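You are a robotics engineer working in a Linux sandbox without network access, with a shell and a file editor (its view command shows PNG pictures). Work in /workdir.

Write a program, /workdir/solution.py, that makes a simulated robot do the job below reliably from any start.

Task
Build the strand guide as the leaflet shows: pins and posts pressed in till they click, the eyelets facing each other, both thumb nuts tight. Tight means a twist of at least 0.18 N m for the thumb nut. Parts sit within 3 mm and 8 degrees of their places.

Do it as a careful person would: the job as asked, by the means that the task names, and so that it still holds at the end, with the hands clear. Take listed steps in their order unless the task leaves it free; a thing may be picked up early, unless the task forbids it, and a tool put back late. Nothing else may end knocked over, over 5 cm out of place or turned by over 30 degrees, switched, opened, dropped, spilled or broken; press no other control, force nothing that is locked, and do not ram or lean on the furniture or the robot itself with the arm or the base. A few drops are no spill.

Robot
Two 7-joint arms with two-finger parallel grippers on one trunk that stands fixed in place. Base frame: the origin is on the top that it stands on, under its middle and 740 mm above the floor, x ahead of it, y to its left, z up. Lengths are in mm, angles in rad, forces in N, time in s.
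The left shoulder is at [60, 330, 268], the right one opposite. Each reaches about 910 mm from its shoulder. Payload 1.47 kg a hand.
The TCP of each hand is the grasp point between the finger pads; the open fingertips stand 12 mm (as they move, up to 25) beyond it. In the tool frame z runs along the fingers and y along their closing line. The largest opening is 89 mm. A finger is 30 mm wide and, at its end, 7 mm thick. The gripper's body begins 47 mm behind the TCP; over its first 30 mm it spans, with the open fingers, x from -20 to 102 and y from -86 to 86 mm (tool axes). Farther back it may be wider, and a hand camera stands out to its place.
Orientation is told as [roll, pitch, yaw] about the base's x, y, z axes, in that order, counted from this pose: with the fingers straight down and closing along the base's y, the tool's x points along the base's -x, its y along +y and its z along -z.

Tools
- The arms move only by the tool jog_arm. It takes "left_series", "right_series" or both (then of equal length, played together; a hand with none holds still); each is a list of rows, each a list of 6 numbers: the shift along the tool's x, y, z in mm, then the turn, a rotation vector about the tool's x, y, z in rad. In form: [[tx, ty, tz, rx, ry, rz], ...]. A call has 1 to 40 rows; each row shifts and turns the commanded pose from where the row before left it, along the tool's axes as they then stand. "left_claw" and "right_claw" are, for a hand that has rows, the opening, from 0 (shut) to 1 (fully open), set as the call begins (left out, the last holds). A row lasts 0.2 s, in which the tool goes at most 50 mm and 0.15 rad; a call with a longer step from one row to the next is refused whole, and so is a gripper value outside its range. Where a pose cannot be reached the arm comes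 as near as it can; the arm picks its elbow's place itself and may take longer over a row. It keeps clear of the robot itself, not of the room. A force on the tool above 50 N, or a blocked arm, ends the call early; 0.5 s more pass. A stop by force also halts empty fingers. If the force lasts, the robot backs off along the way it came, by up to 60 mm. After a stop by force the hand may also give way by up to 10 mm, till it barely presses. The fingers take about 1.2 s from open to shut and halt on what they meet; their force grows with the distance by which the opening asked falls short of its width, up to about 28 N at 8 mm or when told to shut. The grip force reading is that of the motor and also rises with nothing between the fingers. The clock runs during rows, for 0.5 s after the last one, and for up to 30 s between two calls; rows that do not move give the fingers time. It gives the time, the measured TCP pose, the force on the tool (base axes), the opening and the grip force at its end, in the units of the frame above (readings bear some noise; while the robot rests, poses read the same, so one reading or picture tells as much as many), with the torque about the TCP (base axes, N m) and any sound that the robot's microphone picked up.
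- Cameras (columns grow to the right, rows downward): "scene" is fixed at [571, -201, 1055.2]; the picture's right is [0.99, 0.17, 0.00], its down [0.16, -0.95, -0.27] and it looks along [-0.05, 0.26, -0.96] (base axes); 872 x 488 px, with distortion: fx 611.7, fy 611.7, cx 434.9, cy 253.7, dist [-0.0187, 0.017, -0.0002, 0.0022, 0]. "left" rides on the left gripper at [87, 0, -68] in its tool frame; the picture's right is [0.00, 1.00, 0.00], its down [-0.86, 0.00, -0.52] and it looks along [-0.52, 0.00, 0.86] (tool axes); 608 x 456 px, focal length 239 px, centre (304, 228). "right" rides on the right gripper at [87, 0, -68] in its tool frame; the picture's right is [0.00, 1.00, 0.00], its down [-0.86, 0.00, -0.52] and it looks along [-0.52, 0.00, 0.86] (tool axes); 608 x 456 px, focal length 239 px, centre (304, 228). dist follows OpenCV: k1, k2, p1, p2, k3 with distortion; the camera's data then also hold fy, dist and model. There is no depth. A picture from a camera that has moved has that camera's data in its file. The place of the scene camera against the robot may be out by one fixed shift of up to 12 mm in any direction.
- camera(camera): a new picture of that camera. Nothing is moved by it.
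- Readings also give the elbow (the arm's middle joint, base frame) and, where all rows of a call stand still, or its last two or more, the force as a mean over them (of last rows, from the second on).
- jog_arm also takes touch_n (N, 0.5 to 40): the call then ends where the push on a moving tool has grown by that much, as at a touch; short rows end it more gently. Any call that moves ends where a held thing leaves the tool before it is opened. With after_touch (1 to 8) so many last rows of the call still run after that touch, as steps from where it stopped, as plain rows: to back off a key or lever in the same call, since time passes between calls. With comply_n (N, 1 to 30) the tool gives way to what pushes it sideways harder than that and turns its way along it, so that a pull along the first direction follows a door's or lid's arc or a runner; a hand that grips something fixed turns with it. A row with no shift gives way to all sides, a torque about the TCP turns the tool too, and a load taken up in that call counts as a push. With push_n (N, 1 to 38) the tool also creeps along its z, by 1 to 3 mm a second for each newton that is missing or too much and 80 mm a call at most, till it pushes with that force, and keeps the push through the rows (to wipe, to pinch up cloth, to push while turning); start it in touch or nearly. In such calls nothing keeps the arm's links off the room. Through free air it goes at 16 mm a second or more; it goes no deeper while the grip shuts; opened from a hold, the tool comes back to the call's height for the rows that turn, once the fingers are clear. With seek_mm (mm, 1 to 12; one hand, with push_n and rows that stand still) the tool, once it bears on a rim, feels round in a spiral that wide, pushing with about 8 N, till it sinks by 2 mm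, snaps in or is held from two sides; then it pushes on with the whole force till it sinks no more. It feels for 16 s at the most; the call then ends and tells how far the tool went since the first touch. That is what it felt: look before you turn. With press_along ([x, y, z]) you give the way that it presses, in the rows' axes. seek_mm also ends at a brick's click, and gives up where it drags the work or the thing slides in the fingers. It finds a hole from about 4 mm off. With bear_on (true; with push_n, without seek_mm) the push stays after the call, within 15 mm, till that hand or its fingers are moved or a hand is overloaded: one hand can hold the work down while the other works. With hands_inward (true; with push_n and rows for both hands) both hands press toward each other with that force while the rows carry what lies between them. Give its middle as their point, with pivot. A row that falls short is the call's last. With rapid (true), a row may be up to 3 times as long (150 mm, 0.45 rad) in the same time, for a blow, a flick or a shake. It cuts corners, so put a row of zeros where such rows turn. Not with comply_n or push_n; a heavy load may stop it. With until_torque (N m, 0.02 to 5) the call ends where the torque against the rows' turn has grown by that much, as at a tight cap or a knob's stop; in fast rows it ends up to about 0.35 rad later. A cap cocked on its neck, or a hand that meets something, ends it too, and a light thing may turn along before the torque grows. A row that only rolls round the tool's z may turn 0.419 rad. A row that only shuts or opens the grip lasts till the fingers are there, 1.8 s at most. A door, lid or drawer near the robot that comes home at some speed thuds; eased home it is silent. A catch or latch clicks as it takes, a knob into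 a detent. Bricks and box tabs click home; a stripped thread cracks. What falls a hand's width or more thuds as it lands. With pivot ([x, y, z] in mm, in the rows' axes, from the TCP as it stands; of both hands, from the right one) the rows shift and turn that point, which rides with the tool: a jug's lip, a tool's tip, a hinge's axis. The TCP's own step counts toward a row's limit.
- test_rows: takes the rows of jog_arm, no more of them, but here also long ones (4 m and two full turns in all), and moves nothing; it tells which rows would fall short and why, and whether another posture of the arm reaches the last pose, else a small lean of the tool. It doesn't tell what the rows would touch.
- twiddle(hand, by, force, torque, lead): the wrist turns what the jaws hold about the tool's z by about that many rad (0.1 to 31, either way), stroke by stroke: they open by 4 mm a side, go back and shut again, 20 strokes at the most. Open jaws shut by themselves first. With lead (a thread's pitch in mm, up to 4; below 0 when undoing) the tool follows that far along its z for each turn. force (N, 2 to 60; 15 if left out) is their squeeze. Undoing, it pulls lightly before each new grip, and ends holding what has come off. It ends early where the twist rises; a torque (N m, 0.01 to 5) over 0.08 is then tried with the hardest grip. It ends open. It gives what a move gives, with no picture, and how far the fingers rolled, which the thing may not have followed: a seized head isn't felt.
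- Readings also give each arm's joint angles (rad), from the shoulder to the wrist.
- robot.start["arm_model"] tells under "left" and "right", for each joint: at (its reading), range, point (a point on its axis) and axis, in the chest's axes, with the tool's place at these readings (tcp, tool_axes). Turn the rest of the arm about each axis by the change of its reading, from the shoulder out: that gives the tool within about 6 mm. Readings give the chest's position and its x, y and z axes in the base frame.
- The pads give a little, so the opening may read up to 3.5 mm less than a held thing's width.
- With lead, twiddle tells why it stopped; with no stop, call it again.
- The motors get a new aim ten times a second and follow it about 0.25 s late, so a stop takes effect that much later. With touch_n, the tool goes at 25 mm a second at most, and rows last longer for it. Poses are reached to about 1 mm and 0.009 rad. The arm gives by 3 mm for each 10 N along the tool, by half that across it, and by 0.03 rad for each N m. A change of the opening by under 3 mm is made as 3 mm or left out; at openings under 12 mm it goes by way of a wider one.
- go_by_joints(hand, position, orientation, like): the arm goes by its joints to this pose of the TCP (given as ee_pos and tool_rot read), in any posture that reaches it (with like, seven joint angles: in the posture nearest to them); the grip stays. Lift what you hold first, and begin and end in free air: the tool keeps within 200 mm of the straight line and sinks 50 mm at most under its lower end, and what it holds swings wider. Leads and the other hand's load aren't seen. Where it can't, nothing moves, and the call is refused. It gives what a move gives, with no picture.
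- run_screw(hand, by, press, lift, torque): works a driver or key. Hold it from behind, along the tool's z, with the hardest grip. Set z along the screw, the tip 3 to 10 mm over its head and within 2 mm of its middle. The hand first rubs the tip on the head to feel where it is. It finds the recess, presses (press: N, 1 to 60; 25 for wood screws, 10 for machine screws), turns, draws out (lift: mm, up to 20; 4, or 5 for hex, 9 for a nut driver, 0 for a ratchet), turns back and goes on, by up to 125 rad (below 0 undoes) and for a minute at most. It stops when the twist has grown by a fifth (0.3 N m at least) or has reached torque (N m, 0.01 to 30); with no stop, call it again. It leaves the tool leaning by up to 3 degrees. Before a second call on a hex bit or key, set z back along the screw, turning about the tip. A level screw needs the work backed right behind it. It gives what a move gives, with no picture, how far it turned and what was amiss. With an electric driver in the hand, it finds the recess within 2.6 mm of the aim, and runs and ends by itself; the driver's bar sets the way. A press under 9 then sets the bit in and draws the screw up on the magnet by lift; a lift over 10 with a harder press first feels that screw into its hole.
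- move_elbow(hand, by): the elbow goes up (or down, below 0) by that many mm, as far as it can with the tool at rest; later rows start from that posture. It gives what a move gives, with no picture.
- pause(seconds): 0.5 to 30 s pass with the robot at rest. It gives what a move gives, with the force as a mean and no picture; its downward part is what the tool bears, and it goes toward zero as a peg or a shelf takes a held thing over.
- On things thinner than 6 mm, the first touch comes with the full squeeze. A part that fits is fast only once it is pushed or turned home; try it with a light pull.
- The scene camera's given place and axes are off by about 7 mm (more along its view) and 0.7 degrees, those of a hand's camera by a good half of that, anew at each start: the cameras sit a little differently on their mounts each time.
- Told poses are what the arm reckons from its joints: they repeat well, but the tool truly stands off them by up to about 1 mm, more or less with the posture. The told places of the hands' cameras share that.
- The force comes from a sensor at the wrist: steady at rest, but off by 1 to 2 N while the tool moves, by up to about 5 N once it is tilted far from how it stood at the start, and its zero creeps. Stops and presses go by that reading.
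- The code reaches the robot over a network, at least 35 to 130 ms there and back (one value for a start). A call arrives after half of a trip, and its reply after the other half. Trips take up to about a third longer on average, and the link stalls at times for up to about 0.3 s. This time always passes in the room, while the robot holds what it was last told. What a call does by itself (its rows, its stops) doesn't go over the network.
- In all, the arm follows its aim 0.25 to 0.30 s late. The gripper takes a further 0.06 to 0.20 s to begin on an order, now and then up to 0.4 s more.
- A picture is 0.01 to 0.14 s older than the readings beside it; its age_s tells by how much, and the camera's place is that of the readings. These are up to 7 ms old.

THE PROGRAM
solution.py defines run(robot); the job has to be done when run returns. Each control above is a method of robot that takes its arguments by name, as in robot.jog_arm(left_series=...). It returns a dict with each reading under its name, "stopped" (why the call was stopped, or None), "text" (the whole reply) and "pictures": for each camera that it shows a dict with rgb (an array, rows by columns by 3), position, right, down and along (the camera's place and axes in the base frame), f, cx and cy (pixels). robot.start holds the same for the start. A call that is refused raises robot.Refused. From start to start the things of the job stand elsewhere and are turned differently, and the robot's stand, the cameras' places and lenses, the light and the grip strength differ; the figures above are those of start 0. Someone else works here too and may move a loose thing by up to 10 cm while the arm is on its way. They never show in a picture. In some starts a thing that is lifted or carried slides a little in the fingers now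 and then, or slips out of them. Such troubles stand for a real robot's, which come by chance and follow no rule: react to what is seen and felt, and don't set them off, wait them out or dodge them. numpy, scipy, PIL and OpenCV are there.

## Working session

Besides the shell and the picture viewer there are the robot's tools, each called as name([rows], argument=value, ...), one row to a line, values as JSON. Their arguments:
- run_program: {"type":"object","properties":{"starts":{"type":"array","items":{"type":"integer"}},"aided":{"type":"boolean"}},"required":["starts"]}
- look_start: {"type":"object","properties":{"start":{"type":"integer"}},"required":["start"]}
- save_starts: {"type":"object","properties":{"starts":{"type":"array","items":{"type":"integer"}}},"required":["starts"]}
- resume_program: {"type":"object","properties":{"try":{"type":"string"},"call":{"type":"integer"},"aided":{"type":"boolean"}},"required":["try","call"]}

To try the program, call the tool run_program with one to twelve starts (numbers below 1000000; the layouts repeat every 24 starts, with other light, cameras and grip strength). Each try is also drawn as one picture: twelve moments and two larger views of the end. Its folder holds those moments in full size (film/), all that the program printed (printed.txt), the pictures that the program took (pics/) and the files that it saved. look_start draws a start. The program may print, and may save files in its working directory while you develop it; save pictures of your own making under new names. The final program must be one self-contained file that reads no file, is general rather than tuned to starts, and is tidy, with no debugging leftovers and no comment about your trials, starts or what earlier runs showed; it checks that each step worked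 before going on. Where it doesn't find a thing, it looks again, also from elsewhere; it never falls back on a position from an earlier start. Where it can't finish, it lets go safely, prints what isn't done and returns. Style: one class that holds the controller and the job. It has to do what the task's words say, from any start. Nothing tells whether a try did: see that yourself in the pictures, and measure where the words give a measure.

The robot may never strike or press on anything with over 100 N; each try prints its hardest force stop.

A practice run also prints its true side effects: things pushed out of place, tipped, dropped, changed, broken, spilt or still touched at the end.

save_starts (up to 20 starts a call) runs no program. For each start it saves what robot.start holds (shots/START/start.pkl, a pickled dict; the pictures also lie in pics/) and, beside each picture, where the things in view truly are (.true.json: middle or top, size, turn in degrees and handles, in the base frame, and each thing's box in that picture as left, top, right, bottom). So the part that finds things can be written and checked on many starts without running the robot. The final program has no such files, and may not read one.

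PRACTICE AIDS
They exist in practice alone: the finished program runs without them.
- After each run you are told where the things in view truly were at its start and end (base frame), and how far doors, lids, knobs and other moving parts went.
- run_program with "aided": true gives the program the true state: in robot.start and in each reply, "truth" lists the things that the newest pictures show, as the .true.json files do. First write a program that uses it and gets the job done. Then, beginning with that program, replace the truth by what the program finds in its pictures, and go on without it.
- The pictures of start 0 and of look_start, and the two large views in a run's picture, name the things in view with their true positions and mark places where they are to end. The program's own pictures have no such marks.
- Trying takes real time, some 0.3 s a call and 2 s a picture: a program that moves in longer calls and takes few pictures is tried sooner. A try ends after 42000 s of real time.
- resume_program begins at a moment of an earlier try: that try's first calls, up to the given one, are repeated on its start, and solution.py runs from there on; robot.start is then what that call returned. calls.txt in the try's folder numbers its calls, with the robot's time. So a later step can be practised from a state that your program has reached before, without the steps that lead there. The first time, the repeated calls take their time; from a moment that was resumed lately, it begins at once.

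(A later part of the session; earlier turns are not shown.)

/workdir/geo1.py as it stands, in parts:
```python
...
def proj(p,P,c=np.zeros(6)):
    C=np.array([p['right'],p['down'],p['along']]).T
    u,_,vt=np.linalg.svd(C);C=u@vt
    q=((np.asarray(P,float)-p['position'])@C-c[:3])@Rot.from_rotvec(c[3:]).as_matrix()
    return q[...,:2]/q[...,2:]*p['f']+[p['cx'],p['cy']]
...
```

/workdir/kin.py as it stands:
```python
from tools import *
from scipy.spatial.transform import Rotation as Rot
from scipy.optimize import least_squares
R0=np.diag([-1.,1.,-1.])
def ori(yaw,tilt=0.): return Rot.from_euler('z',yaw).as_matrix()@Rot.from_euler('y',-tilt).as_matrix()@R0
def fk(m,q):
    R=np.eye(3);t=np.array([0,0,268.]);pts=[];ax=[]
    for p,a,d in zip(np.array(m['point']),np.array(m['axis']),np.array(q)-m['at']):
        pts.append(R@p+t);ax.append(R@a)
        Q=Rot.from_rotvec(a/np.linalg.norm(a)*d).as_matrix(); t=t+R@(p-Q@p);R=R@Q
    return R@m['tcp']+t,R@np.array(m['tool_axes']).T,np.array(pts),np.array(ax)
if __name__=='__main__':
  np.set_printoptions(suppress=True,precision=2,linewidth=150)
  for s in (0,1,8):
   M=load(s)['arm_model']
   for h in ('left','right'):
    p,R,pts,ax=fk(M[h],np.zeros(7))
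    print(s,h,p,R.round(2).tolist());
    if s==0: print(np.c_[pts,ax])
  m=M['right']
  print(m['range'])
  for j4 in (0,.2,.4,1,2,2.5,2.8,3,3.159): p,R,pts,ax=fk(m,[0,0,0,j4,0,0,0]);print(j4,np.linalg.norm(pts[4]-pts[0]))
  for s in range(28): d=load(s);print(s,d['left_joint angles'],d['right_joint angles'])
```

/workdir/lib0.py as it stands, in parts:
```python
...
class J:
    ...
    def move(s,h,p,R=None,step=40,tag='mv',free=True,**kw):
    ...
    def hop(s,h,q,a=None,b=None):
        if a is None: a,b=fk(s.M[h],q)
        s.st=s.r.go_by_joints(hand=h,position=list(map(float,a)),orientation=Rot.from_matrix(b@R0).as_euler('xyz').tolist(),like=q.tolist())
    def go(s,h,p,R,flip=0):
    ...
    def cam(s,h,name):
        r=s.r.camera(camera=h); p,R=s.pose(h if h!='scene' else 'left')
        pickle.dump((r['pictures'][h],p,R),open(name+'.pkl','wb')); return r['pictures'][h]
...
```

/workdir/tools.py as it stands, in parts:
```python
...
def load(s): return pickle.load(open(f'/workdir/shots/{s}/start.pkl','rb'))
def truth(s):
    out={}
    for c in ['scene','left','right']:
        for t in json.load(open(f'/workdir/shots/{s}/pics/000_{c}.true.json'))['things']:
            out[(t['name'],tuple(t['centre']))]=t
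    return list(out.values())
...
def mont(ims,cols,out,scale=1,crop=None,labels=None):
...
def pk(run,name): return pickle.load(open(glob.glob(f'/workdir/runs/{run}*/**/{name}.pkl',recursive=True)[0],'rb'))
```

View /workdir/tmp/a.png

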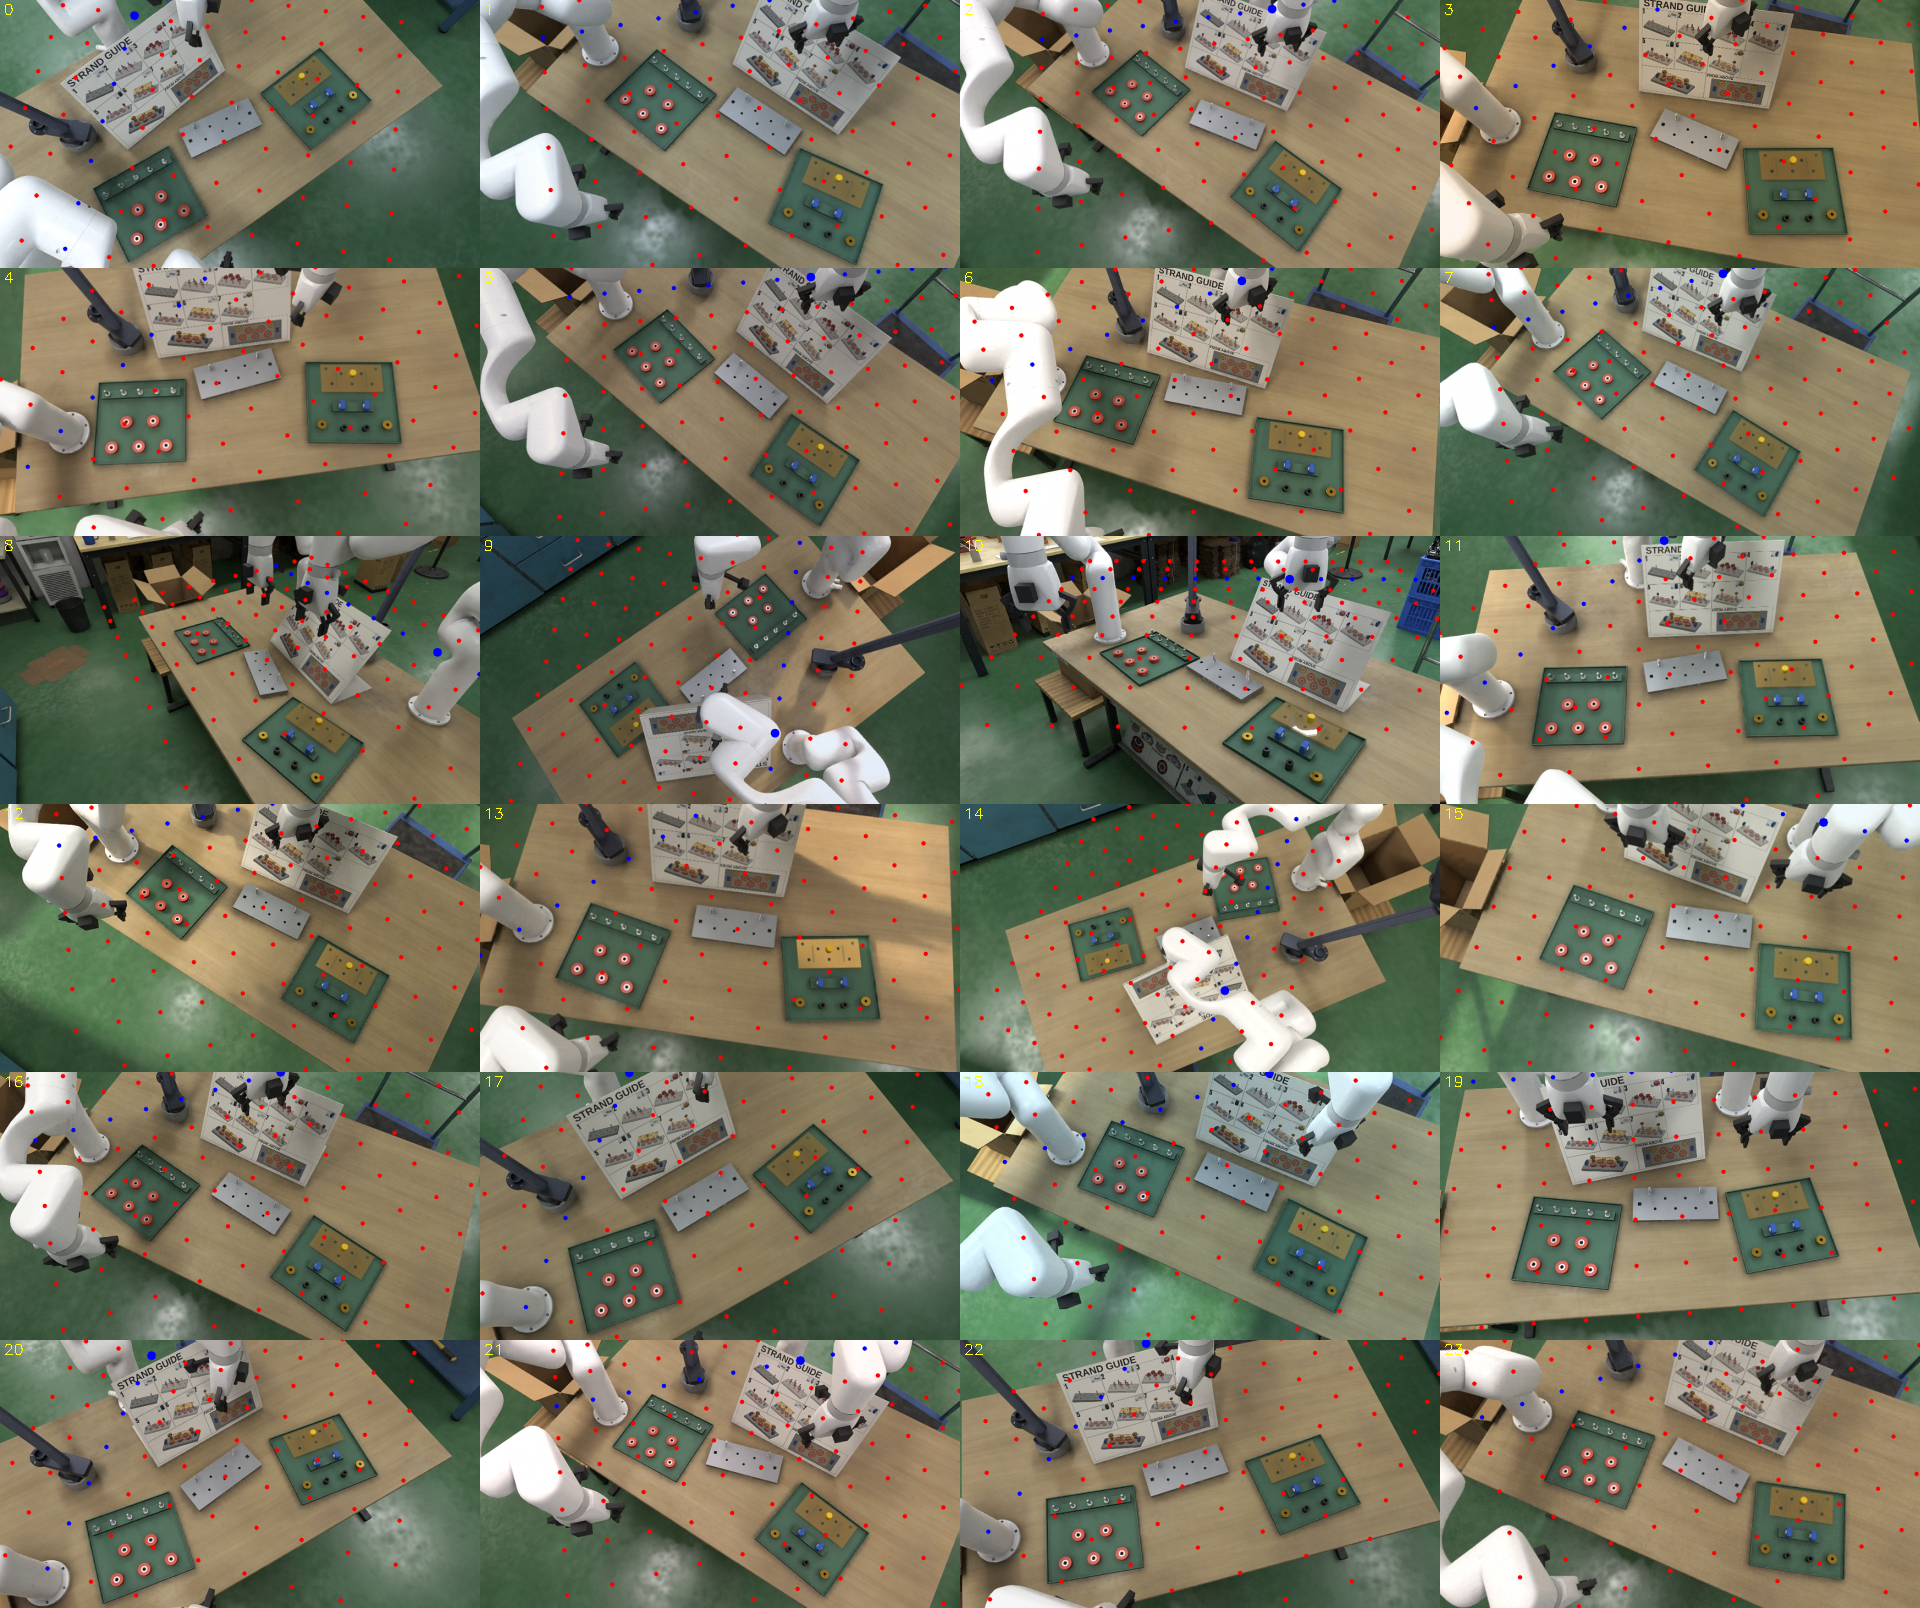

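```bash
cd /workdir; grep "^left_tool_rot\|^left_joint\|rolled\|^time_s" runs/012_start0/printed.txt | cut -c1-100; cat > tmp/v.py <<'E'
import sys; sys.path.insert(0,'/workdir')
from kin import *
np.set_printoptions(suppress=True,precision=2,linewidth=150)
m=load(0)['arm_model']['left']
def ik(p,R):
        lo,hi=np.array(m['range']).T;sg=m['axis'][0][2]
        v=np.array(p[:2])-m['point'][0][:2];az=np.arctan2(v[1],v[0])
        rel=(np.arctan2(R[1,1],R[0,1])-np.pi/2-az)%(2*np.pi)
        seed=np.array([az,0.1,0,1.9,0,1.2,np.pi-rel]);seed[::2]*=sg
        def f(q):
            a,b,_,_=fk(m,q);return np.r_[(a-p),300*Rot.from_matrix(b@R.T).as_rotvec(),(q-seed)*.3]
        r=least_squares(f,np.clip(seed,lo+.1,hi-.1),bounds=(lo+.05,hi-.05));return r.x,np.linalg.norm(r.fun[:6])
A=np.array([64.5,85.7,288]);B=np.array([312.3,400,288])
E=A+(B-A)*np.linspace(0,1,100)[:,None]
d=np.radians
for p,y,t,n in [((731,155,30),170,0,'11N'),((731,155,54),170,0,'0'),((780,197,36),172,-12,'14N'),((822,245,36),172,-20,'37N'),((774.4,289.7,48),229,-15,'0'),((729,237,48),229,0,'0')]+[((855,299,30),178,t,'?') for t in (-20,-30,-40,-50,-60)]+[((731,155,30),166,t,'?') for t in (-10,-20,-30,-40,-50,-60)]:
    q,e=ik(np.array(p,float),ori(d(y),d(t)));_,_,pts,ax=fk(m,q)
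    S=pts[0]+(pts[2]-pts[0])*np.linspace(0,1,100)[:,None]
    D=np.linalg.norm(S[:,None]-E,axis=2);i,j=np.unravel_index(D.argmin(),D.shape)
    print(p,t,n,q,round(e,1),'dist %.0f at %.0f'%(D.min(),i*2.93),'elbow',np.linalg.norm(E-pts[3],axis=1).min().round())
E
python tmp/v.py
```

```text
tw l [362.8  95.9  75.1]  F [-0.3, 0.2, 1.0] w 39.2  ['hardest press of base, trunk or arm so far: 3
time_s: 694.4
left_tool_rot: [-0.012, -0.005, -0.243]
left_joint angles: [0.414, -0.014, 0.243, 2.56, 0.023, 0.585, -2.747]
fingers rolled: 18.151
tw l [362.3  95.6  72.7]  F [-0.2, 0.2, 0.9] w 39.2  ['hardest press of base, trunk or arm so far: 3
time_s: 756.7
left_tool_rot: [0.002, 0.012, -0.061]
left_joint angles: [0.349, 0.003, 0.309, 2.545, 0.007, 0.606, -2.55]
fingers rolled: 15.533
tw l [362.8  95.7  71.2]  F [-0.7, 0.2, 1.0] w 39.2 the twist at the wrist rose to the torque asked 
time_s: 800.3
left_tool_rot: [0.005, -0.003, 2.786]
left_joint angles: [0.347, 0.003, 0.309, 2.552, 0.009, 0.588, 0.293]
fingers rolled: 4.136
tw l [362.9  95.6  70.9]  F [-0.4, -0.1, 0.5] w 39.6 the twist at the wrist rose to the torque asked
time_s: 814.1
left_tool_rot: [0.004, 0.0, 2.407]
left_joint angles: [0.347, 0.003, 0.311, 2.553, 0.003, 0.585, -0.082]
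fingers rolled: 0.279
(731, 155, 30) 0 11N [ 0.26  1.04  0.    1.02 -0.    1.08  0.08] 0.0 dist 67 at 149 elbow 131.0
(731, 155, 54) 0 0 [ 0.26  1.01  0.    1.02 -0.    1.12  0.08] 0.0 dist 72 at 146 elbow 135.0
(780, 197, 36) -12 14N [ 0.19  1.01 -0.01  1.13 -0.01  0.8   0.05] 0.0 dist 73 at 146 elbow 128.0
(822, 245, 36) -20 37N [ 0.1   1.07  0.01  1.08  0.01  0.64 -0.04] 0.0 dist 68 at 158 elbow 113.0
(774.4, 289.7, 48) -15 0 [ 0.18  0.97 -0.12  1.15 -0.16  0.88  1.07] 0.0 dist 79 at 146 elbow 131.0
(729, 237, 48) 0 0 [ 0.14  0.92  0.    1.18 -0.    1.04  0.99] 0.0 dist 87 at 141 elbow 137.0
(855, 299, 30) -20 ? [ 0.04  1.27 -0.    0.72 -0.    0.8   0.01] 0.0 dist 37 at 182 elbow 86.0
(855, 299, 30) -30 ? [ 0.04  1.12 -0.    1.1  -0.    0.4   0.01] 0.0 dist 63 at 167 elbow 99.0
(855, 299, 30) -40 ? [ 0.04  1.08 -0.01  1.28 -0.    0.08  0.01] 0.0 dist 68 at 164 elbow 104.0
(855, 299, 30) -50 ? [ 0.05  1.11 -0.01  1.37  0.   -0.21  0.01] 0.0 dist 64 at 164 elbow 100.0
(855, 299, 30) -60 ? [ 0.05  1.18 -0.01  1.38  0.01 -0.47  0.  ] 0.0 dist 52 at 173 elbow 92.0
(731, 155, 30) -10 ? [ 0.26  0.88 -0.    1.36 -0.    0.72  0.01] 0.0 dist 88 at 135 elbow 150.0
(731, 155, 30) -20 ? [ 0.26  0.8  -0.    1.59 -0.    0.4   0.02] 0.0 dist 98 at 126 elbow 162.0
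(731, 155, 30) -30 ? [ 0.26  0.78 -0.01  1.75 -0.    0.09  0.02] 0.0 dist 101 at 123 elbow 167.0
(731, 155, 30) -40 ? [ 0.27  0.8  -0.02  1.85  0.01 -0.2   0.01] 0.0 dist 99 at 123 elbow 164.0
(731, 155, 30) -50 ? [ 0.27  0.86 -0.01  1.9   0.01 -0.49  0.01] 0.0 dist 91 at 132 elbow 155.0
(731, 155, 30) -60 ? [ 0.27  0.96 -0.01  1.9   0.02 -0.76  0.01] 0.0 dist 78 at 141 elbow 141.0
```

```bash
cd /workdir; cat > tmp/v.py <<'E'
import sys; sys.path.insert(0,'/workdir')
from kin import *
from scipy.optimize import minimize
np.set_printoptions(suppress=True,precision=2,linewidth=150)
m=load(0)['arm_model']['left']
A=np.array([64.5,85.7,288]);B=np.array([312.3,400,288])
E=A+(B-A)*np.linspace(0,1,400)[:,None]
d=np.radians
def seg(a,b):
    t=np.clip((E-a)@(b-a)/((b-a)@(b-a)),0,1);return np.linalg.norm(E-a-t[:,None]*(b-a),axis=1).min()
def clear(q):
    _,_,pts,ax=fk(m,q);return seg(pts[0],pts[2]),seg(pts[2],pts[3]),seg(pts[3],pts[4])
def ik(p,R,sw):
        lo,hi=np.array(m['range']).T
        seed=np.array([0,1,sw,1.2,0,.3,0])
        def f(q):
            a,b,_,_=fk(m,q);return np.r_[(a-p),300*Rot.from_matrix(b@R.T).as_rotvec(),(q-seed)*[.1,.1,30,.1,.1,.1,.1]]
        r=least_squares(f,np.clip(seed,lo+.1,hi-.1),bounds=(lo+.05,hi-.05));return r.x,np.linalg.norm(r.fun[:6])
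for t in (-30,-40):
  for y in (178,158,138):
    for sw in (-.6,-.3,0,.3,.6,.9):
        R=ori(d(y),d(t));q,e=ik(np.array([855,299,14])-R[:,2]*16,R,sw)
        if e<1: print(t,y,sw,q,np.round(clear(q)))
E
python tmp/v.py
```

```text
-30 178 -0.6 [ 0.4   1.2  -0.6   1.1   0.93  0.53 -0.46] [ 40. 125. 125.]
-30 178 -0.3 [ 0.24  1.12 -0.3   1.14  0.51  0.41 -0.28] [ 56. 117. 117.]
-30 178 0 [ 0.04  1.08  0.    1.17 -0.01  0.37  0.01] [ 68. 103. 103.]
-30 178 0.3 [-0.16  1.12  0.3   1.14 -0.52  0.42  0.3 ] [74. 81. 81.]
-30 178 0.6 [-0.32  1.2   0.6   1.1  -0.93  0.53  0.47] [73. 56. 56.]
-30 178 0.9 [-0.45  1.32  0.9   1.07 -1.28  0.68  0.56] [64. 41. 41.]
-30 158 -0.6 [ 0.33  1.21 -0.6   1.03  1.13  0.7  -0.96] [ 39. 116. 116.]
-30 158 -0.3 [ 0.18  1.14 -0.3   1.06  0.8   0.57 -0.86] [ 53. 108. 108.]
-30 158 0 [ 0.01  1.11  0.    1.09  0.4   0.48 -0.69] [65. 96. 96.]
-30 158 0.3 [-0.18  1.13  0.3   1.11 -0.07  0.45 -0.44] [73. 76. 76.]
-30 158 0.6 [-0.35  1.21  0.6   1.08 -0.55  0.51 -0.19] [73. 51. 51.]
-30 158 0.9 [-0.47  1.34  0.9   1.04 -0.97  0.63 -0.04] [66. 41. 41.]
-30 138 -0.6 [ 0.19  1.3  -0.6   0.81  1.17  0.94 -1.27] [27. 95. 95.]
-30 138 -0.3 [ 0.09  1.24 -0.3   0.83  0.87  0.84 -1.21] [40. 87. 87.]
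-30 138 0 [-0.04  1.21  0.    0.86  0.54  0.75 -1.11] [50. 75. 75.]
-30 138 0.3 [-0.18  1.23  0.3   0.88  0.17  0.7  -0.97] [56. 59. 59.]
-30 138 0.6 [-0.32  1.29  0.6   0.87 -0.23  0.71 -0.8 ] [53. 41. 41.]
-30 138 0.9 [-0.42  1.39  0.9   0.85 -0.63  0.77 -0.66] [46. 35. 35.]
-40 178 -0.6 [ 0.47  1.19 -0.6   1.22  1.32  0.31 -0.8 ] [ 40. 131. 131.]
-40 178 -0.3 [ 0.3   1.1  -0.3   1.26  0.92  0.16 -0.65] [ 56. 125. 125.]
-40 178 0 [ 0.04  1.05 -0.    1.35 -0.03  0.04  0.03] [ 73. 107. 107.]
-40 178 0.3 [-0.22  1.1   0.3   1.26 -0.94  0.16  0.67] [81. 76. 76.]
-40 178 0.6 [-0.39  1.19  0.6   1.22 -1.33  0.32  0.82] [83. 56. 56.]
-40 178 0.9 [-0.53  1.32  0.9   1.21 -1.62  0.49  0.85] [81. 52. 52.]
-40 158 -0.6 [ 0.38  1.17 -0.6   1.17  1.51  0.58 -1.31] [ 44. 124. 124.]
-40 158 -0.3 [ 0.22  1.1  -0.3   1.19  1.24  0.42 -1.27] [ 59. 116. 116.]
-40 158 0 [ 0.04  1.07  0.    1.22  0.89  0.28 -1.14] [ 70. 105. 105.]
-40 158 0.3 [-0.18  1.08  0.3   1.28  0.31  0.17 -0.8 ] [81. 85. 85.]
-40 158 0.6 [-0.42  1.2   0.6   1.26 -0.58  0.21 -0.19] [85. 56. 56.]
-40 158 0.9 [-0.57  1.35  0.9   1.2  -1.12  0.37  0.07] [86. 58. 58.]
-40 138 -0.6 [ 0.23  1.24 -0.6   0.99  1.47  0.88 -1.55] [ 37. 103. 103.]
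-40 138 -0.3 [ 0.1   1.17 -0.3   1.01  1.19  0.75 -1.51] [51. 94. 94.]
-40 138 0 [-0.05  1.15  0.    1.03  0.89  0.62 -1.44] [62. 82. 82.]
-40 138 0.3 [-0.22  1.16  0.3   1.07  0.52  0.52 -1.29] [71. 65. 65.]
-40 138 0.6 [-0.39  1.23  0.6   1.09  0.04  0.47 -1.05] [74. 47. 47.]
-40 138 0.9 [-0.53  1.37  0.9   1.07 -0.5   0.52 -0.78] [75. 49. 49.]
```

```bash
cd /workdir; cat > e.py <<'E'
def run(robot):
    j=J(robot);h='right'
    j.go('left',[450,600,380],ori(d(100)))
    j.move(h,[550,-330,300])
    for k,(p,y,t) in enumerate([((500,50,250),126,-10),((420,0,300),126,-20),((560,120,200),140,-10),((400,-100,200),110,-10),((444,113,200),126,0),((444,113,200),200,0)]):
        j.go(h,p,ori(d(y),d(-t)));j.cam(h,'leaf%d'%k)
    j.go(h,[500,-450,300],ori(d(100)))
    h='left'
    j.cam('scene','scene0')
    for j1,j3 in ((.5,0),(.3,0),(.1,0),(.1,.6),(-.1,0),(-.25,0),(-.4,0)):
        q=np.array([j1,.7,j3,1.0,0,.5,0])
        j.hop(h,q)
        for j2 in np.r_[.8,np.arange(.85,1.35,.0125)]:
            q[1]=j2;q[3]=max(.35,1-(j2-.7)*1.5)
            try: j.hop(h,q)
            except robot.Refused as e: print('ref',e);break
            t=[l for l in j.st['text'].split('\n') if 'leant' in l]
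            if t: break
        print(j1,j3,j.st['left_joint angles'],j.st['left_ee_pos'],t)
        j.cam('scene','lean%.2f_%.1f'%(j1,j3))
        q[1]=.7;j.hop(h,q)
E
cat lib0.py e.py > solution.py
```

```text
(no output)
```

run_program(starts=[0])

```text
start 0: the program ran to its end; ended at 154 s after 152 calls; force stops 0; side effects: none; picture: runs/013_start0/film.png
truly, at the start (base frame, mm): strand guide base middle [444.0, 113.0, 29.0], turned 36.0 degrees; grooved roller middle [266.0, -274.0, 11.0], turned 41.0 degrees; grooved roller middle [327.0, -221.0, 11.0], turned 41.0 degrees; grooved roller middle [387.0, -168.0, 11.0], turned 41.0 degrees; grooved roller middle [247.0, -191.0, 11.0], turned 41.0 degrees; grooved roller middle [307.0, -138.0, 11.0], turned 41.0 degrees; spacer sleeve middle [780.0, 197.0, 15.0], turned 49.0 degrees; spacer sleeve middle [822.0, 245.0, 15.0], turned 49.0 degrees; roller guard middle [685.0, 321.0, 33.0], turned 49.0 degrees; axle pin middle [143.0, -163.0, 25.0], turned 41.0 degrees; axle pin middle [180.0, -130.0, 25.0], turned 41.0 degrees; axle pin middle [218.0, -97.0, 25.0], turned 41.0 degrees; axle pin middle [256.0, -64.0, 25.0], turned 41.0 degrees; axle pin middle [293.0, -31.0, 25.0], turned 41.0 degrees; eyelet post middle [729.0, 237.0, 22.0], turned 49.0 degrees; thumb nut middle [731.0, 155.0, 12.0], turned 49.0 degrees
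truly, at the end (base frame, mm): strand guide base middle [444.0, 113.0, 29.0], turned 36.0 degrees; grooved roller middle [266.0, -274.0, 11.0], turned 41.0 degrees; grooved roller middle [327.0, -221.0, 11.0], turned 41.0 degrees; grooved roller middle [387.0, -168.0, 11.0], turned 41.0 degrees; grooved roller middle [247.0, -191.0, 11.0], turned 41.0 degrees; grooved roller middle [307.0, -138.0, 11.0], turned 41.0 degrees; spacer sleeve middle [780.0, 197.0, 15.0], turned 49.0 degrees; spacer sleeve middle [822.0, 245.0, 15.0], turned 49.0 degrees; roller guard middle [685.0, 321.0, 33.0], turned 49.0 degrees; axle pin middle [143.0, -163.0, 25.0], turned 41.0 degrees; axle pin middle [180.0, -130.0, 25.0], turned 41.0 degrees; axle pin middle [218.0, -97.0, 25.0], turned 41.0 degrees; axle pin middle [256.0, -64.0, 25.0], turned 41.0 degrees; axle pin middle [293.0, -31.0, 25.0], turned 41.0 degrees; eyelet post middle [729.0, 237.0, 22.0], turned 49.0 degrees; thumb nut middle [731.0, 155.0, 12.0], turned 49.0 degrees
go l [449.7 600.  379.6] err [-0.3  0.  -0.4] 0.006 F [-0.5, 0.1, 0.2] w 88.8   [-0.54 -0.   -0.07  1.61  0.    1.53 -2.01]
mv r [ 550.  -330.   300.3] err [0.  0.  0.3] 0.000 F [-0.1, 0.0, -0.3] w 88.8   
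go r [499.7  50.2 249.6] err [-0.3  0.2 -0.4] 0.005 F [-0.4, 0.9, 0.0] w 88.8   [0.63 0.36 0.03 1.51 0.17 1.26 1.54]
go r [419.4  -0.1 299.9] err [-0.6 -0.1 -0.1] 0.005 F [-0.1, 1.3, 0.3] w 88.8   [0.55 0.02 0.03 1.84 0.36 1.31 1.43]
go r [560. 120. 200.] err [0. 0. 0.] 0.001 F [0.1, 1.0, -0.2] w 88.8   [0.66 0.84 0.03 0.89 0.15 1.45 1.36]
go r [ 399.8 -100.3  200.1] err [-0.2 -0.3  0.1] 0.003 F [-0.2, 0.7, 0.0] w 88.8   [ 0.59 -0.19 -0.07  2.34  0.19  0.97  1.63]
go r [444.9 112.4 200.1] err [ 0.9 -0.6  0.1] 0.002 F [-0.3, 0.0, -0.1] w 88.8   [ 0.84  0.41  0.01  1.58 -0.01  1.15  1.8 ]
go r [443.9 113.1 200.3] err [-0.1  0.1  0.3] 0.003 F [-0.2, -0.3, 0.4] w 88.8   [ 0.84  0.41  0.03  1.57 -0.01  1.16  0.51]
go r [ 500.9 -448.8  300.1] err [0.9 1.2 0.1] 0.004 F [-0.7, -0.1, 0.0] w 88.8   [-0.11 -0.08 -0.15  1.92 -0.01  1.29  1.14]
0.5 0 [0.499, 1.052, 0.003, 0.464, -0.007, 0.508, 0.007] [826.8, -88.4, 423.3] ['the left upper arm leant on something, up to 10 N']
0.3 0 [0.304, 1.002, -0.012, 0.555, 0.017, 0.485, -0.009] [892.0, 73.1, 420.4] ['the left upper arm leant on something, up to 13 N']
0.1 0 [0.112, 0.99, -0.035, 0.574, 0.044, 0.485, -0.019] [925.2, 243.0, 419.7] ['the left upper arm leant on something, up to 14 N']
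0.1 0.6 [0.113, 1.012, 0.559, 0.517, 0.042, 0.511, -0.014] [877.6, 60.4, 469.9] ['the left upper arm leant on something, up to 16 N']
-0.1 0 [-0.101, 0.995, 0.002, 0.564, -0.007, 0.483, 0.007] [926.2, 417.0, 421.1] ['the left upper arm leant on something, up to 10 N']
-0.25 0 [-0.244, 1.025, -0.019, 0.52, 0.03, 0.485, -0.014] [905.7, 545.7, 420.5] ['the left upper arm leant on something, up to 19 N']
-0.4 0 [-0.389, 1.087, -0.044, 0.417, 0.058, 0.506, -0.019] [867.0, 670.7, 422.1] ['the left upper arm leant on something, up to 6 N']
```

```bash
cd /workdir; cat > tmp/v.py <<'E'
import sys; sys.path.insert(0,'/workdir')
from tools import *
N=['leaf0','leaf1','leaf2','leaf3','leaf4','leaf5']
mont([pk('013',n)[0]['rgb'] for n in N],3,'tmp/a.png',labels=N)
N=['scene0','lean0.50_0.0','lean0.10_0.0','lean-0.40_0.0']
mont([pk('013',n)[0]['rgb'] for n in N],2,'tmp/b.png',labels=N)
E
python tmp/v.py
```

```text
(no output)
```

View /workdir/tmp/a.png

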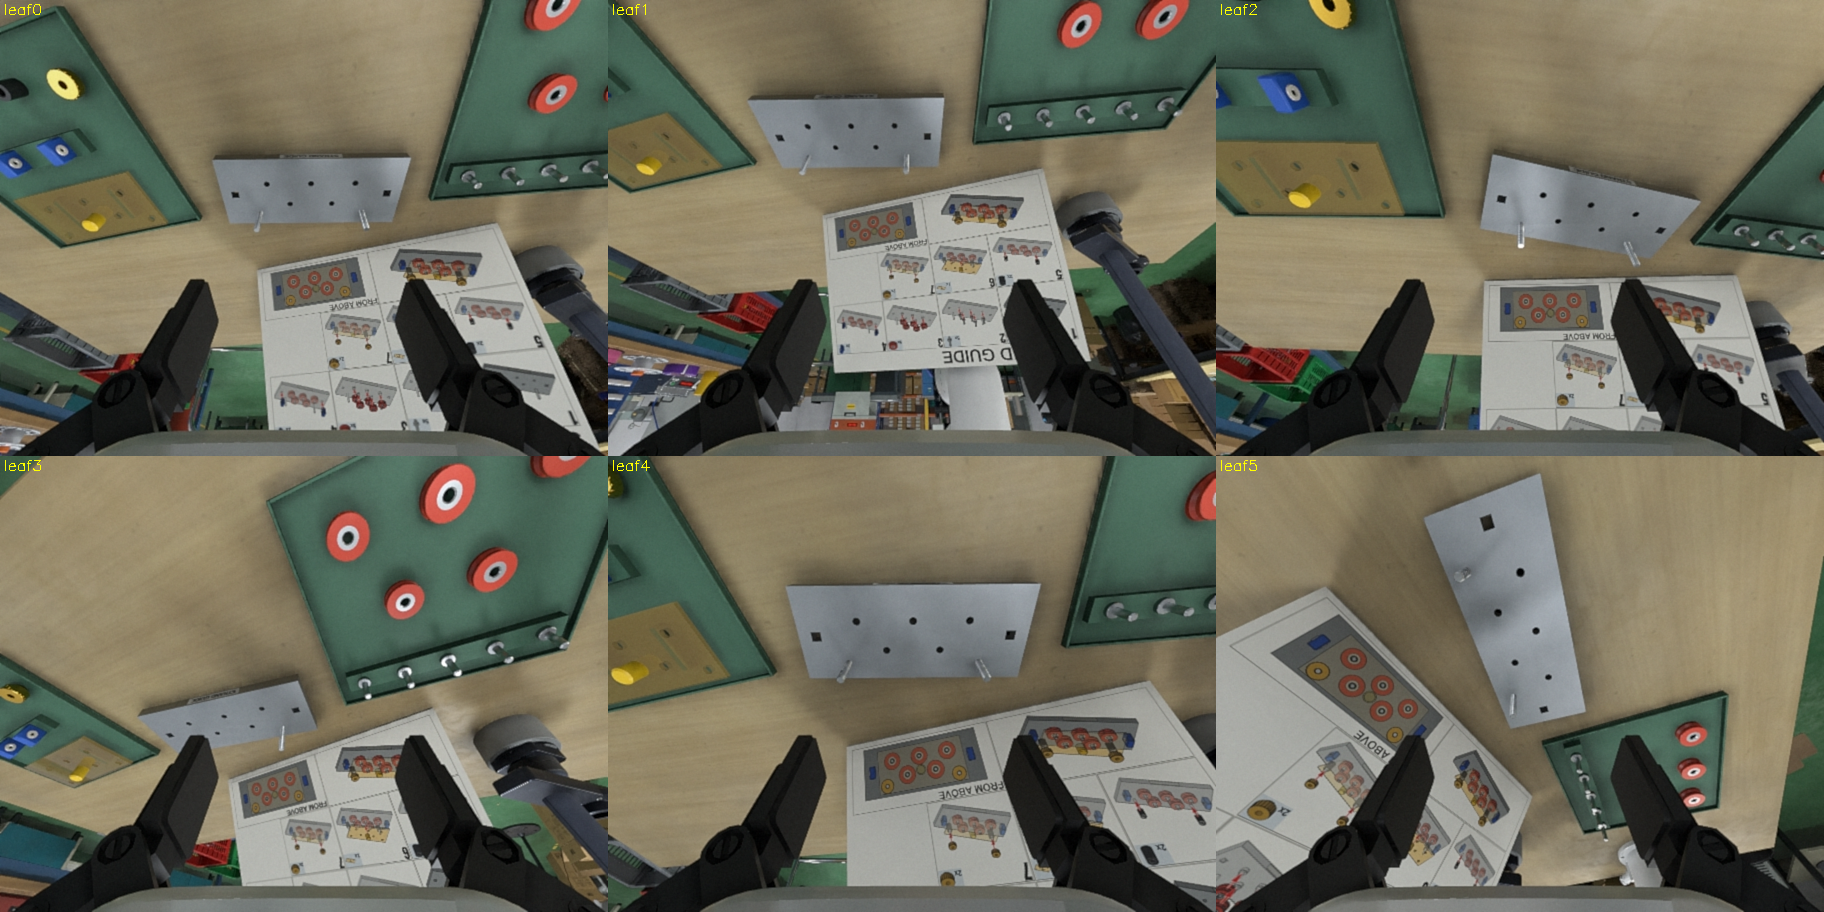

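View /workdir/tmp/b.png

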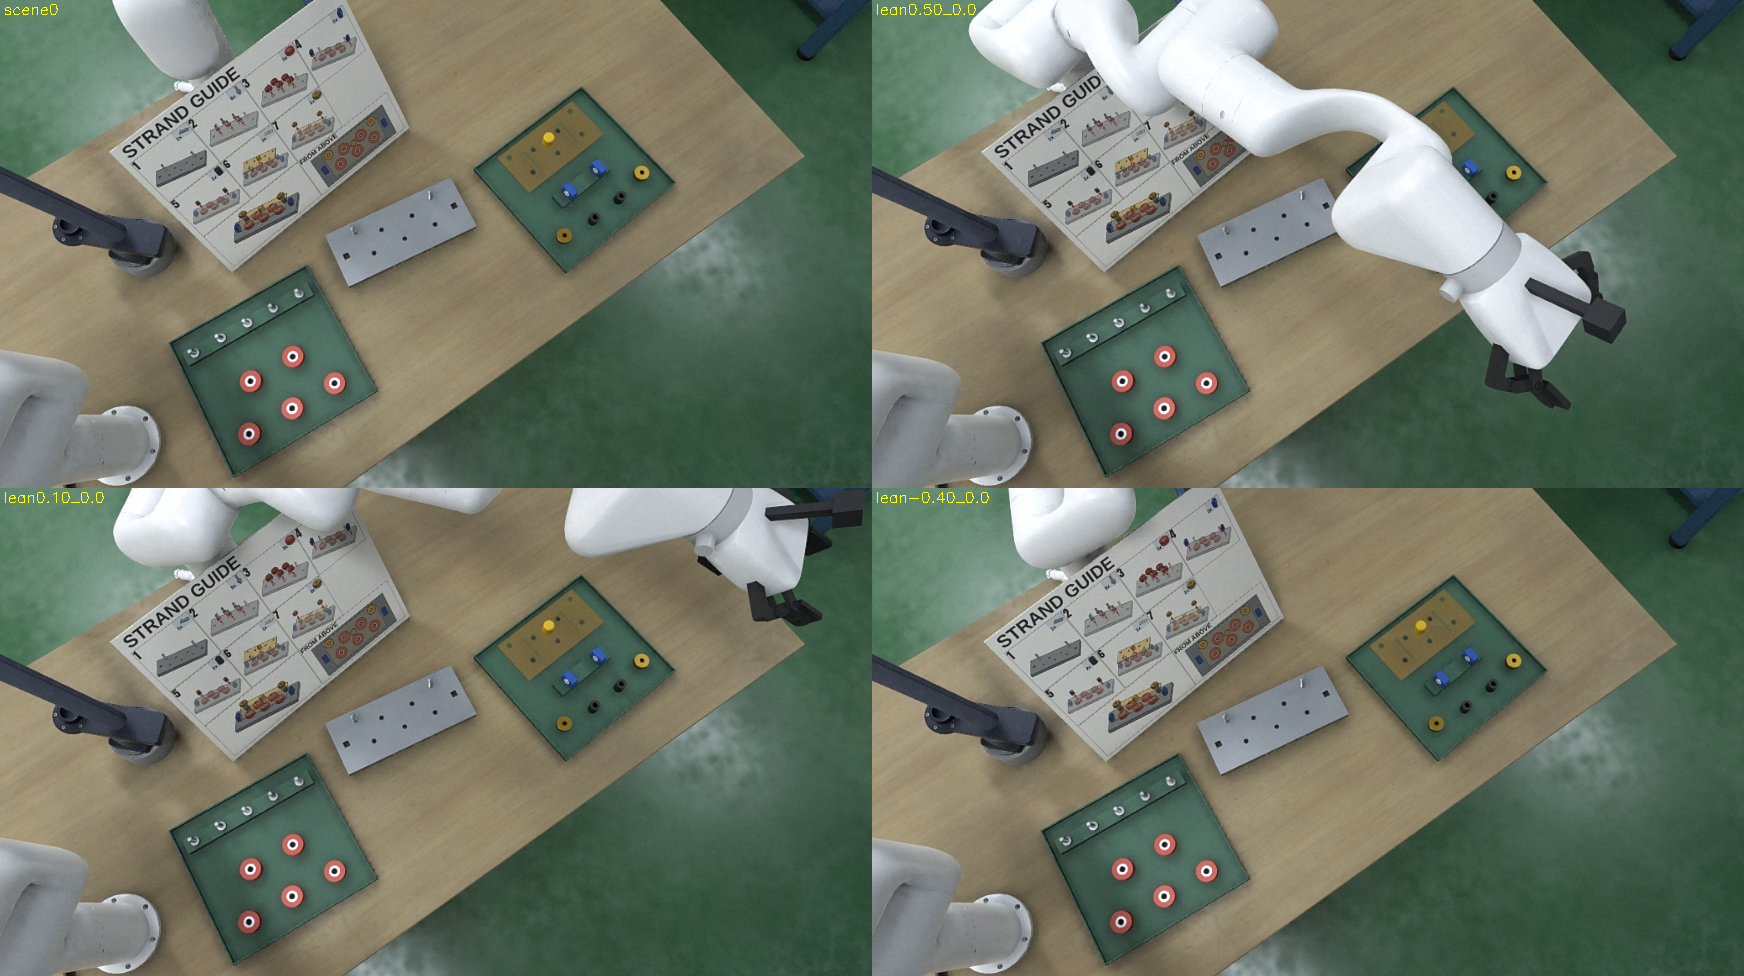

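```bash
cd /workdir; cat > tmp/v.py <<'E'
import sys; sys.path.insert(0,'/workdir')
from kin import *
from geo1 import proj
np.set_printoptions(suppress=True,precision=2,linewidth=150)
c=np.array([-.787,-1.847,-2.479,-.001,-.0015,.0007])
V=[pk('013','leaf%d'%k)[0] for k in range(6)]
S=pk('013','scene0')[0];b=load(24)['pictures']['scene']
def projd(p,P):
    q=(np.array(P,float)-p['position'])@np.array([p['right'],p['down'],p['along']]).T
    K=np.array([[p['f'],0,p['cx']],[0,p.get('fy',p['f']),p['cy']],[0,0,1]])
    return cv2.projectPoints(q.reshape(-1,3),np.zeros(3),np.zeros(3),K,np.array(p.get('dist',np.zeros(5)),float))[0].reshape(-1,2)[0]
obs=[(0,0,(498,224)),(0,1,(258,270)),(1,0,(435,169)),(1,1,(215,215)),(1,2,(227,372)),(2,1,(268,281)),(2,0,(519,276)),(3,0,(433,253)),(3,1,(229,323)),(4,0,(540,226)),(4,1,(239,291)),(5,1,(109,131)),(5,0,(315,342))]
def cor(x):
    R=Rot.from_euler('z',x[2]).as_matrix();W,z0,dy,z1=x[3:]
    return np.array([(-W,0,z0),(W,0,z0),(W,dy,z1),(-W,dy,z1)])@R.T+[x[0],x[1],0]
def res(x):
    C=cor(x)
    return np.concatenate([proj(V[k],C[i],c)-u for k,i,u in obs]+[.15*(projd(p,C[i])-u) for p,i,u in [(S,3,(110,152)),(S,0,(232,271)),(S,1,(409,128)),(b,3,(533,62)),(b,2,(662,131))]])
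r=least_squares(res,[300,160,.9,200,40,140,285]);print(r.x,r.fun.round(1));C=cor(r.x);print(C)
m=load(0)['arm_model']['left']
E=C[3]+(C[2]-C[3])*np.linspace(0,1,400)[:,None]
for q in [[0.499, 1.052, 0.003, 0.464, -0.007, 0.508, 0.007],[0.304, 1.002, -0.012, 0.555, 0.017, 0.485, -0.009],[0.112, 0.99, -0.035, 0.574, 0.044, 0.485, -0.019],[0.113, 1.012, 0.559, 0.517, 0.042, 0.511, -0.014],[-0.101, 0.995, 0.002, 0.564, -0.007, 0.483, 0.007],[-0.244, 1.025, -0.019, 0.52, 0.03, 0.485, -0.014],[-0.389, 1.087, -0.044, 0.417, 0.058, 0.506, -0.019]]:
    _,_,pts,ax=fk(m,q);a=pts[0];u=(pts[2]-a)/293;L=np.c_[(E-a)@u,(E-a)@ax[1],(E-a)@np.cross(ax[1],u)]
    i=np.hypot(L[:,1],L[:,2]).argmin();print(q[:3],L[i],np.hypot(*L[i,1:]).round(), 'end',L[-1],'dir',(L[-1]-L[0])/np.linalg.norm(L[-1]-L[0]))
E
python tmp/v.py
```

```text
[288.81 154.48   0.91 209.87   4.3  150.18 264.68] [-1.2 -0.4 -0.4 -0.2 -0.6  0.2 -0.1  0.4  0.   0.3  0.7 -0.1  0.4 -0.1  0.8  0.1 -0.4  0.9  0.8  0.1  0.3 -0.1 -0.  -0.2 -0.3 -1.3 -1.3  0.1 -1.1
  0.3 -1.   0.1 -0.5  1.6 -0.7  1.7]
[[159.31 -10.67   4.3 ]
 [418.31 319.63   4.3 ]
 [300.13 412.3  264.68]
 [ 41.13  81.99 264.68]]
[0.499, 1.052, 0.003] [119.2   -5.79  71.86] 72.0 end [147.24 187.2   87.87] dir [0.14 0.99 0.08]
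[0.304, 1.002, -0.012] [117.61 -15.91  79.1 ] 81.0 end [170.49 150.43 112.91] dir [0.3  0.94 0.19]
[0.112, 0.99, -0.035] [119.33 -28.33  82.26] 87.0 end [189.99 108.65 128.63] dir [0.44 0.85 0.29]
[0.113, 1.012, 0.559] [122.07 -26.39  80.22] 84.0 end [192.68 108.88 124.36] dir [0.44 0.85 0.28]
[-0.101, 0.995, 0.002] [123.6  -43.91  84.16] 95.0 end [205.55  57.69 137.36] dir [0.58 0.72 0.38]
[-0.244, 1.025, -0.019] [130.05 -55.07  82.84] 99.0 end [214.46  21.88 134.09] dir [0.67 0.61 0.41]
[-0.389, 1.087, -0.044] [144.27 -65.33  79.53] 103.0 end [222.81 -14.9  120.78] dir [0.77 0.49 0.4 ]
```

```bash
cd /workdir; cat > tmp/v.py <<'E'
import sys; sys.path.insert(0,'/workdir')
from kin import *
np.set_printoptions(suppress=True,precision=2,linewidth=150)
def pr(p,P):
    q=(P-p['position'])@np.array([p['right'],p['down'],p['along']]).T
    n=q[...,:2]/q[...,2:];k=p.get('dist',np.zeros(5));r2=(n**2).sum(-1,keepdims=True)
    return n*(1+k[0]*r2+k[1]*r2**2)*[p['f'],p.get('fy',p['f'])]+[p['cx'],p['cy']]
def sheet(a,b): return np.stack([a,b*.5,4+b*.866],-1)
t=np.linspace(0,1,20)
def border(m): return np.r_[sheet(-200+400*t,0*t+m),sheet(0*t-210+m,t*200),sheet(0*t+210-m,t*200)]
out={}
I=[]
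for s in range(24):
    p=load(s)['pictures']['scene'];T=truth(s);b=[t for t in T if 'base' in t['name']][0]
    g=np.log(cv2.GaussianBlur(p['rgb'].astype(np.float32),(0,0),1)+5);f=g[...,2]-g[...,0]*.6-g[...,1]*.2
    def score(X,m):
        c,sn=np.cos(X[:,2:]),np.sin(X[:,2:]);r=[]
        for P in (border(m),border(-m)):
            W=np.stack([X[:,:1]+c*P[:,0]-sn*P[:,1],X[:,1:2]+sn*P[:,0]+c*P[:,1],P[:,2]+0*c],-1)
            u=pr(p,W).round().astype(int);r.append(f[u[...,1].clip(0,f.shape[0]-1),u[...,0].clip(0,f.shape[1]-1)])
        return np.clip(r[0]-r[1],-.25,.25).mean(1)
    x=np.array([b['centre'][0]-120,b['centre'][1]+60,np.radians(b['yaw'])])
    for span,m in (((160,160,.5),8),((12,12,.06),4),((3,3,.015),2)):
        n=33 if m==8 else 9
        X=x+np.stack(np.meshgrid(*[np.linspace(-a,a,n) for a in span]),-1).reshape(-1,3);sc=score(X,m);x=X[sc.argmax()]
    R=Rot.from_euler('z',x[2]).as_matrix();C=sheet(np.array([-210,210,210,-210.]),np.array([0,0,300,300.]))@R.T+[x[0],x[1],0]
    im=p['rgb'].copy();cv2.polylines(im,[pr(p,C).round().astype(np.int32)],True,(255,0,0),2);I.append(im)
    out[s]=x
    Rb=Rot.from_euler('z',np.radians(b['yaw'])).as_matrix()
    studs=np.array([(-75,32,0),(75,32,0)])@Rb.T+b['centre']
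    print(s,x,round(sc.max(),2),'edge dist to shoulder',(((np.array([60,330,0])-C[3])@R)[1]).round(),'studs to foot',-((studs-C[0])@R)[:,1].round())
pickle.dump(out,open('tmp/leaf.pkl','wb'))
mont(I,4,'tmp/a.png',scale=.5,labels=[str(i) for i in range(24)])
E
python tmp/v.py
```

```text
0 [301.   157.75   0.91] 0.18 edge dist to shoulder 146.0 studs to foot [ 89. 130.]
1 [369.25 243.25   0.72] 0.19 edge dist to shoulder 118.0 studs to foot [78. 73.]
2 [301.   189.25   0.95] 0.14 edge dist to shoulder 128.0 studs to foot [131. 125.]
3 [366.5  246.     0.82] 0.21 edge dist to shoulder 132.0 studs to foot [ 82. 126.]
4 [268.75 179.25   0.81] 0.13 edge dist to shoulder 105.0 studs to foot [75. 58.]
5 [358.   241.25   0.75] 0.12 edge dist to shoulder 118.0 studs to foot [93. 93.]
6 [262.25 154.     0.76] 0.21 edge dist to shoulder 117.0 studs to foot [61. 41.]
7 [283.   181.75   0.86] 0.14 edge dist to shoulder 116.0 studs to foot [102. 110.]
8 [313.   -67.25   1.49] 0.11 edge dist to shoulder 135.0 studs to foot [ 75. 110.]
9 [394.5   28.75   0.83] 0.09 edge dist to shoulder 300.0 studs to foot [-81. -82.]
10 [380.   275.     0.82] 0.13 edge dist to shoulder 122.0 studs to foot [59. 73.]
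11 [400.   299.     0.78] 0.19 edge dist to shoulder 111.0 studs to foot [127. 108.]
12 [355.   266.5    0.89] 0.2 edge dist to shoulder 119.0 studs to foot [ 95. 101.]
13 [291.25 199.     0.79] 0.16 edge dist to shoulder 107.0 studs to foot [104. 105.]
14 [429.75 166.5    0.45] 0.08 edge dist to shoulder 158.0 studs to foot [ 31. -18.]
15 [475.75 179.5    1.65] 0.08 edge dist to shoulder 252.0 studs to foot [-83. -89.]
16 [298.25 181.     0.73] 0.17 edge dist to shoulder 120.0 studs to foot [101. 115.]
17 [335.   206.5    0.85] 0.2 edge dist to shoulder 138.0 studs to foot [98. 96.]
18 [318.25 250.75   0.79] 0.16 edge dist to shoulder 89.0 studs to foot [78. 82.]
19 [334.    -6.25   1.76] 0.17 edge dist to shoulder 57.0 studs to foot [ 69. 104.]
20 [370.   254.25   0.86] 0.14 edge dist to shoulder 134.0 studs to foot [119. 106.]
21 [339.   254.75   0.79] 0.18 edge dist to shoulder 101.0 studs to foot [114.  71.]
22 [286.   170.75   0.87] 0.18 edge dist to shoulder 125.0 studs to foot [86. 87.]
23 [327.25 213.5    0.76] 0.15 edge dist to shoulder 118.0 studs to foot [112. 123.]
```

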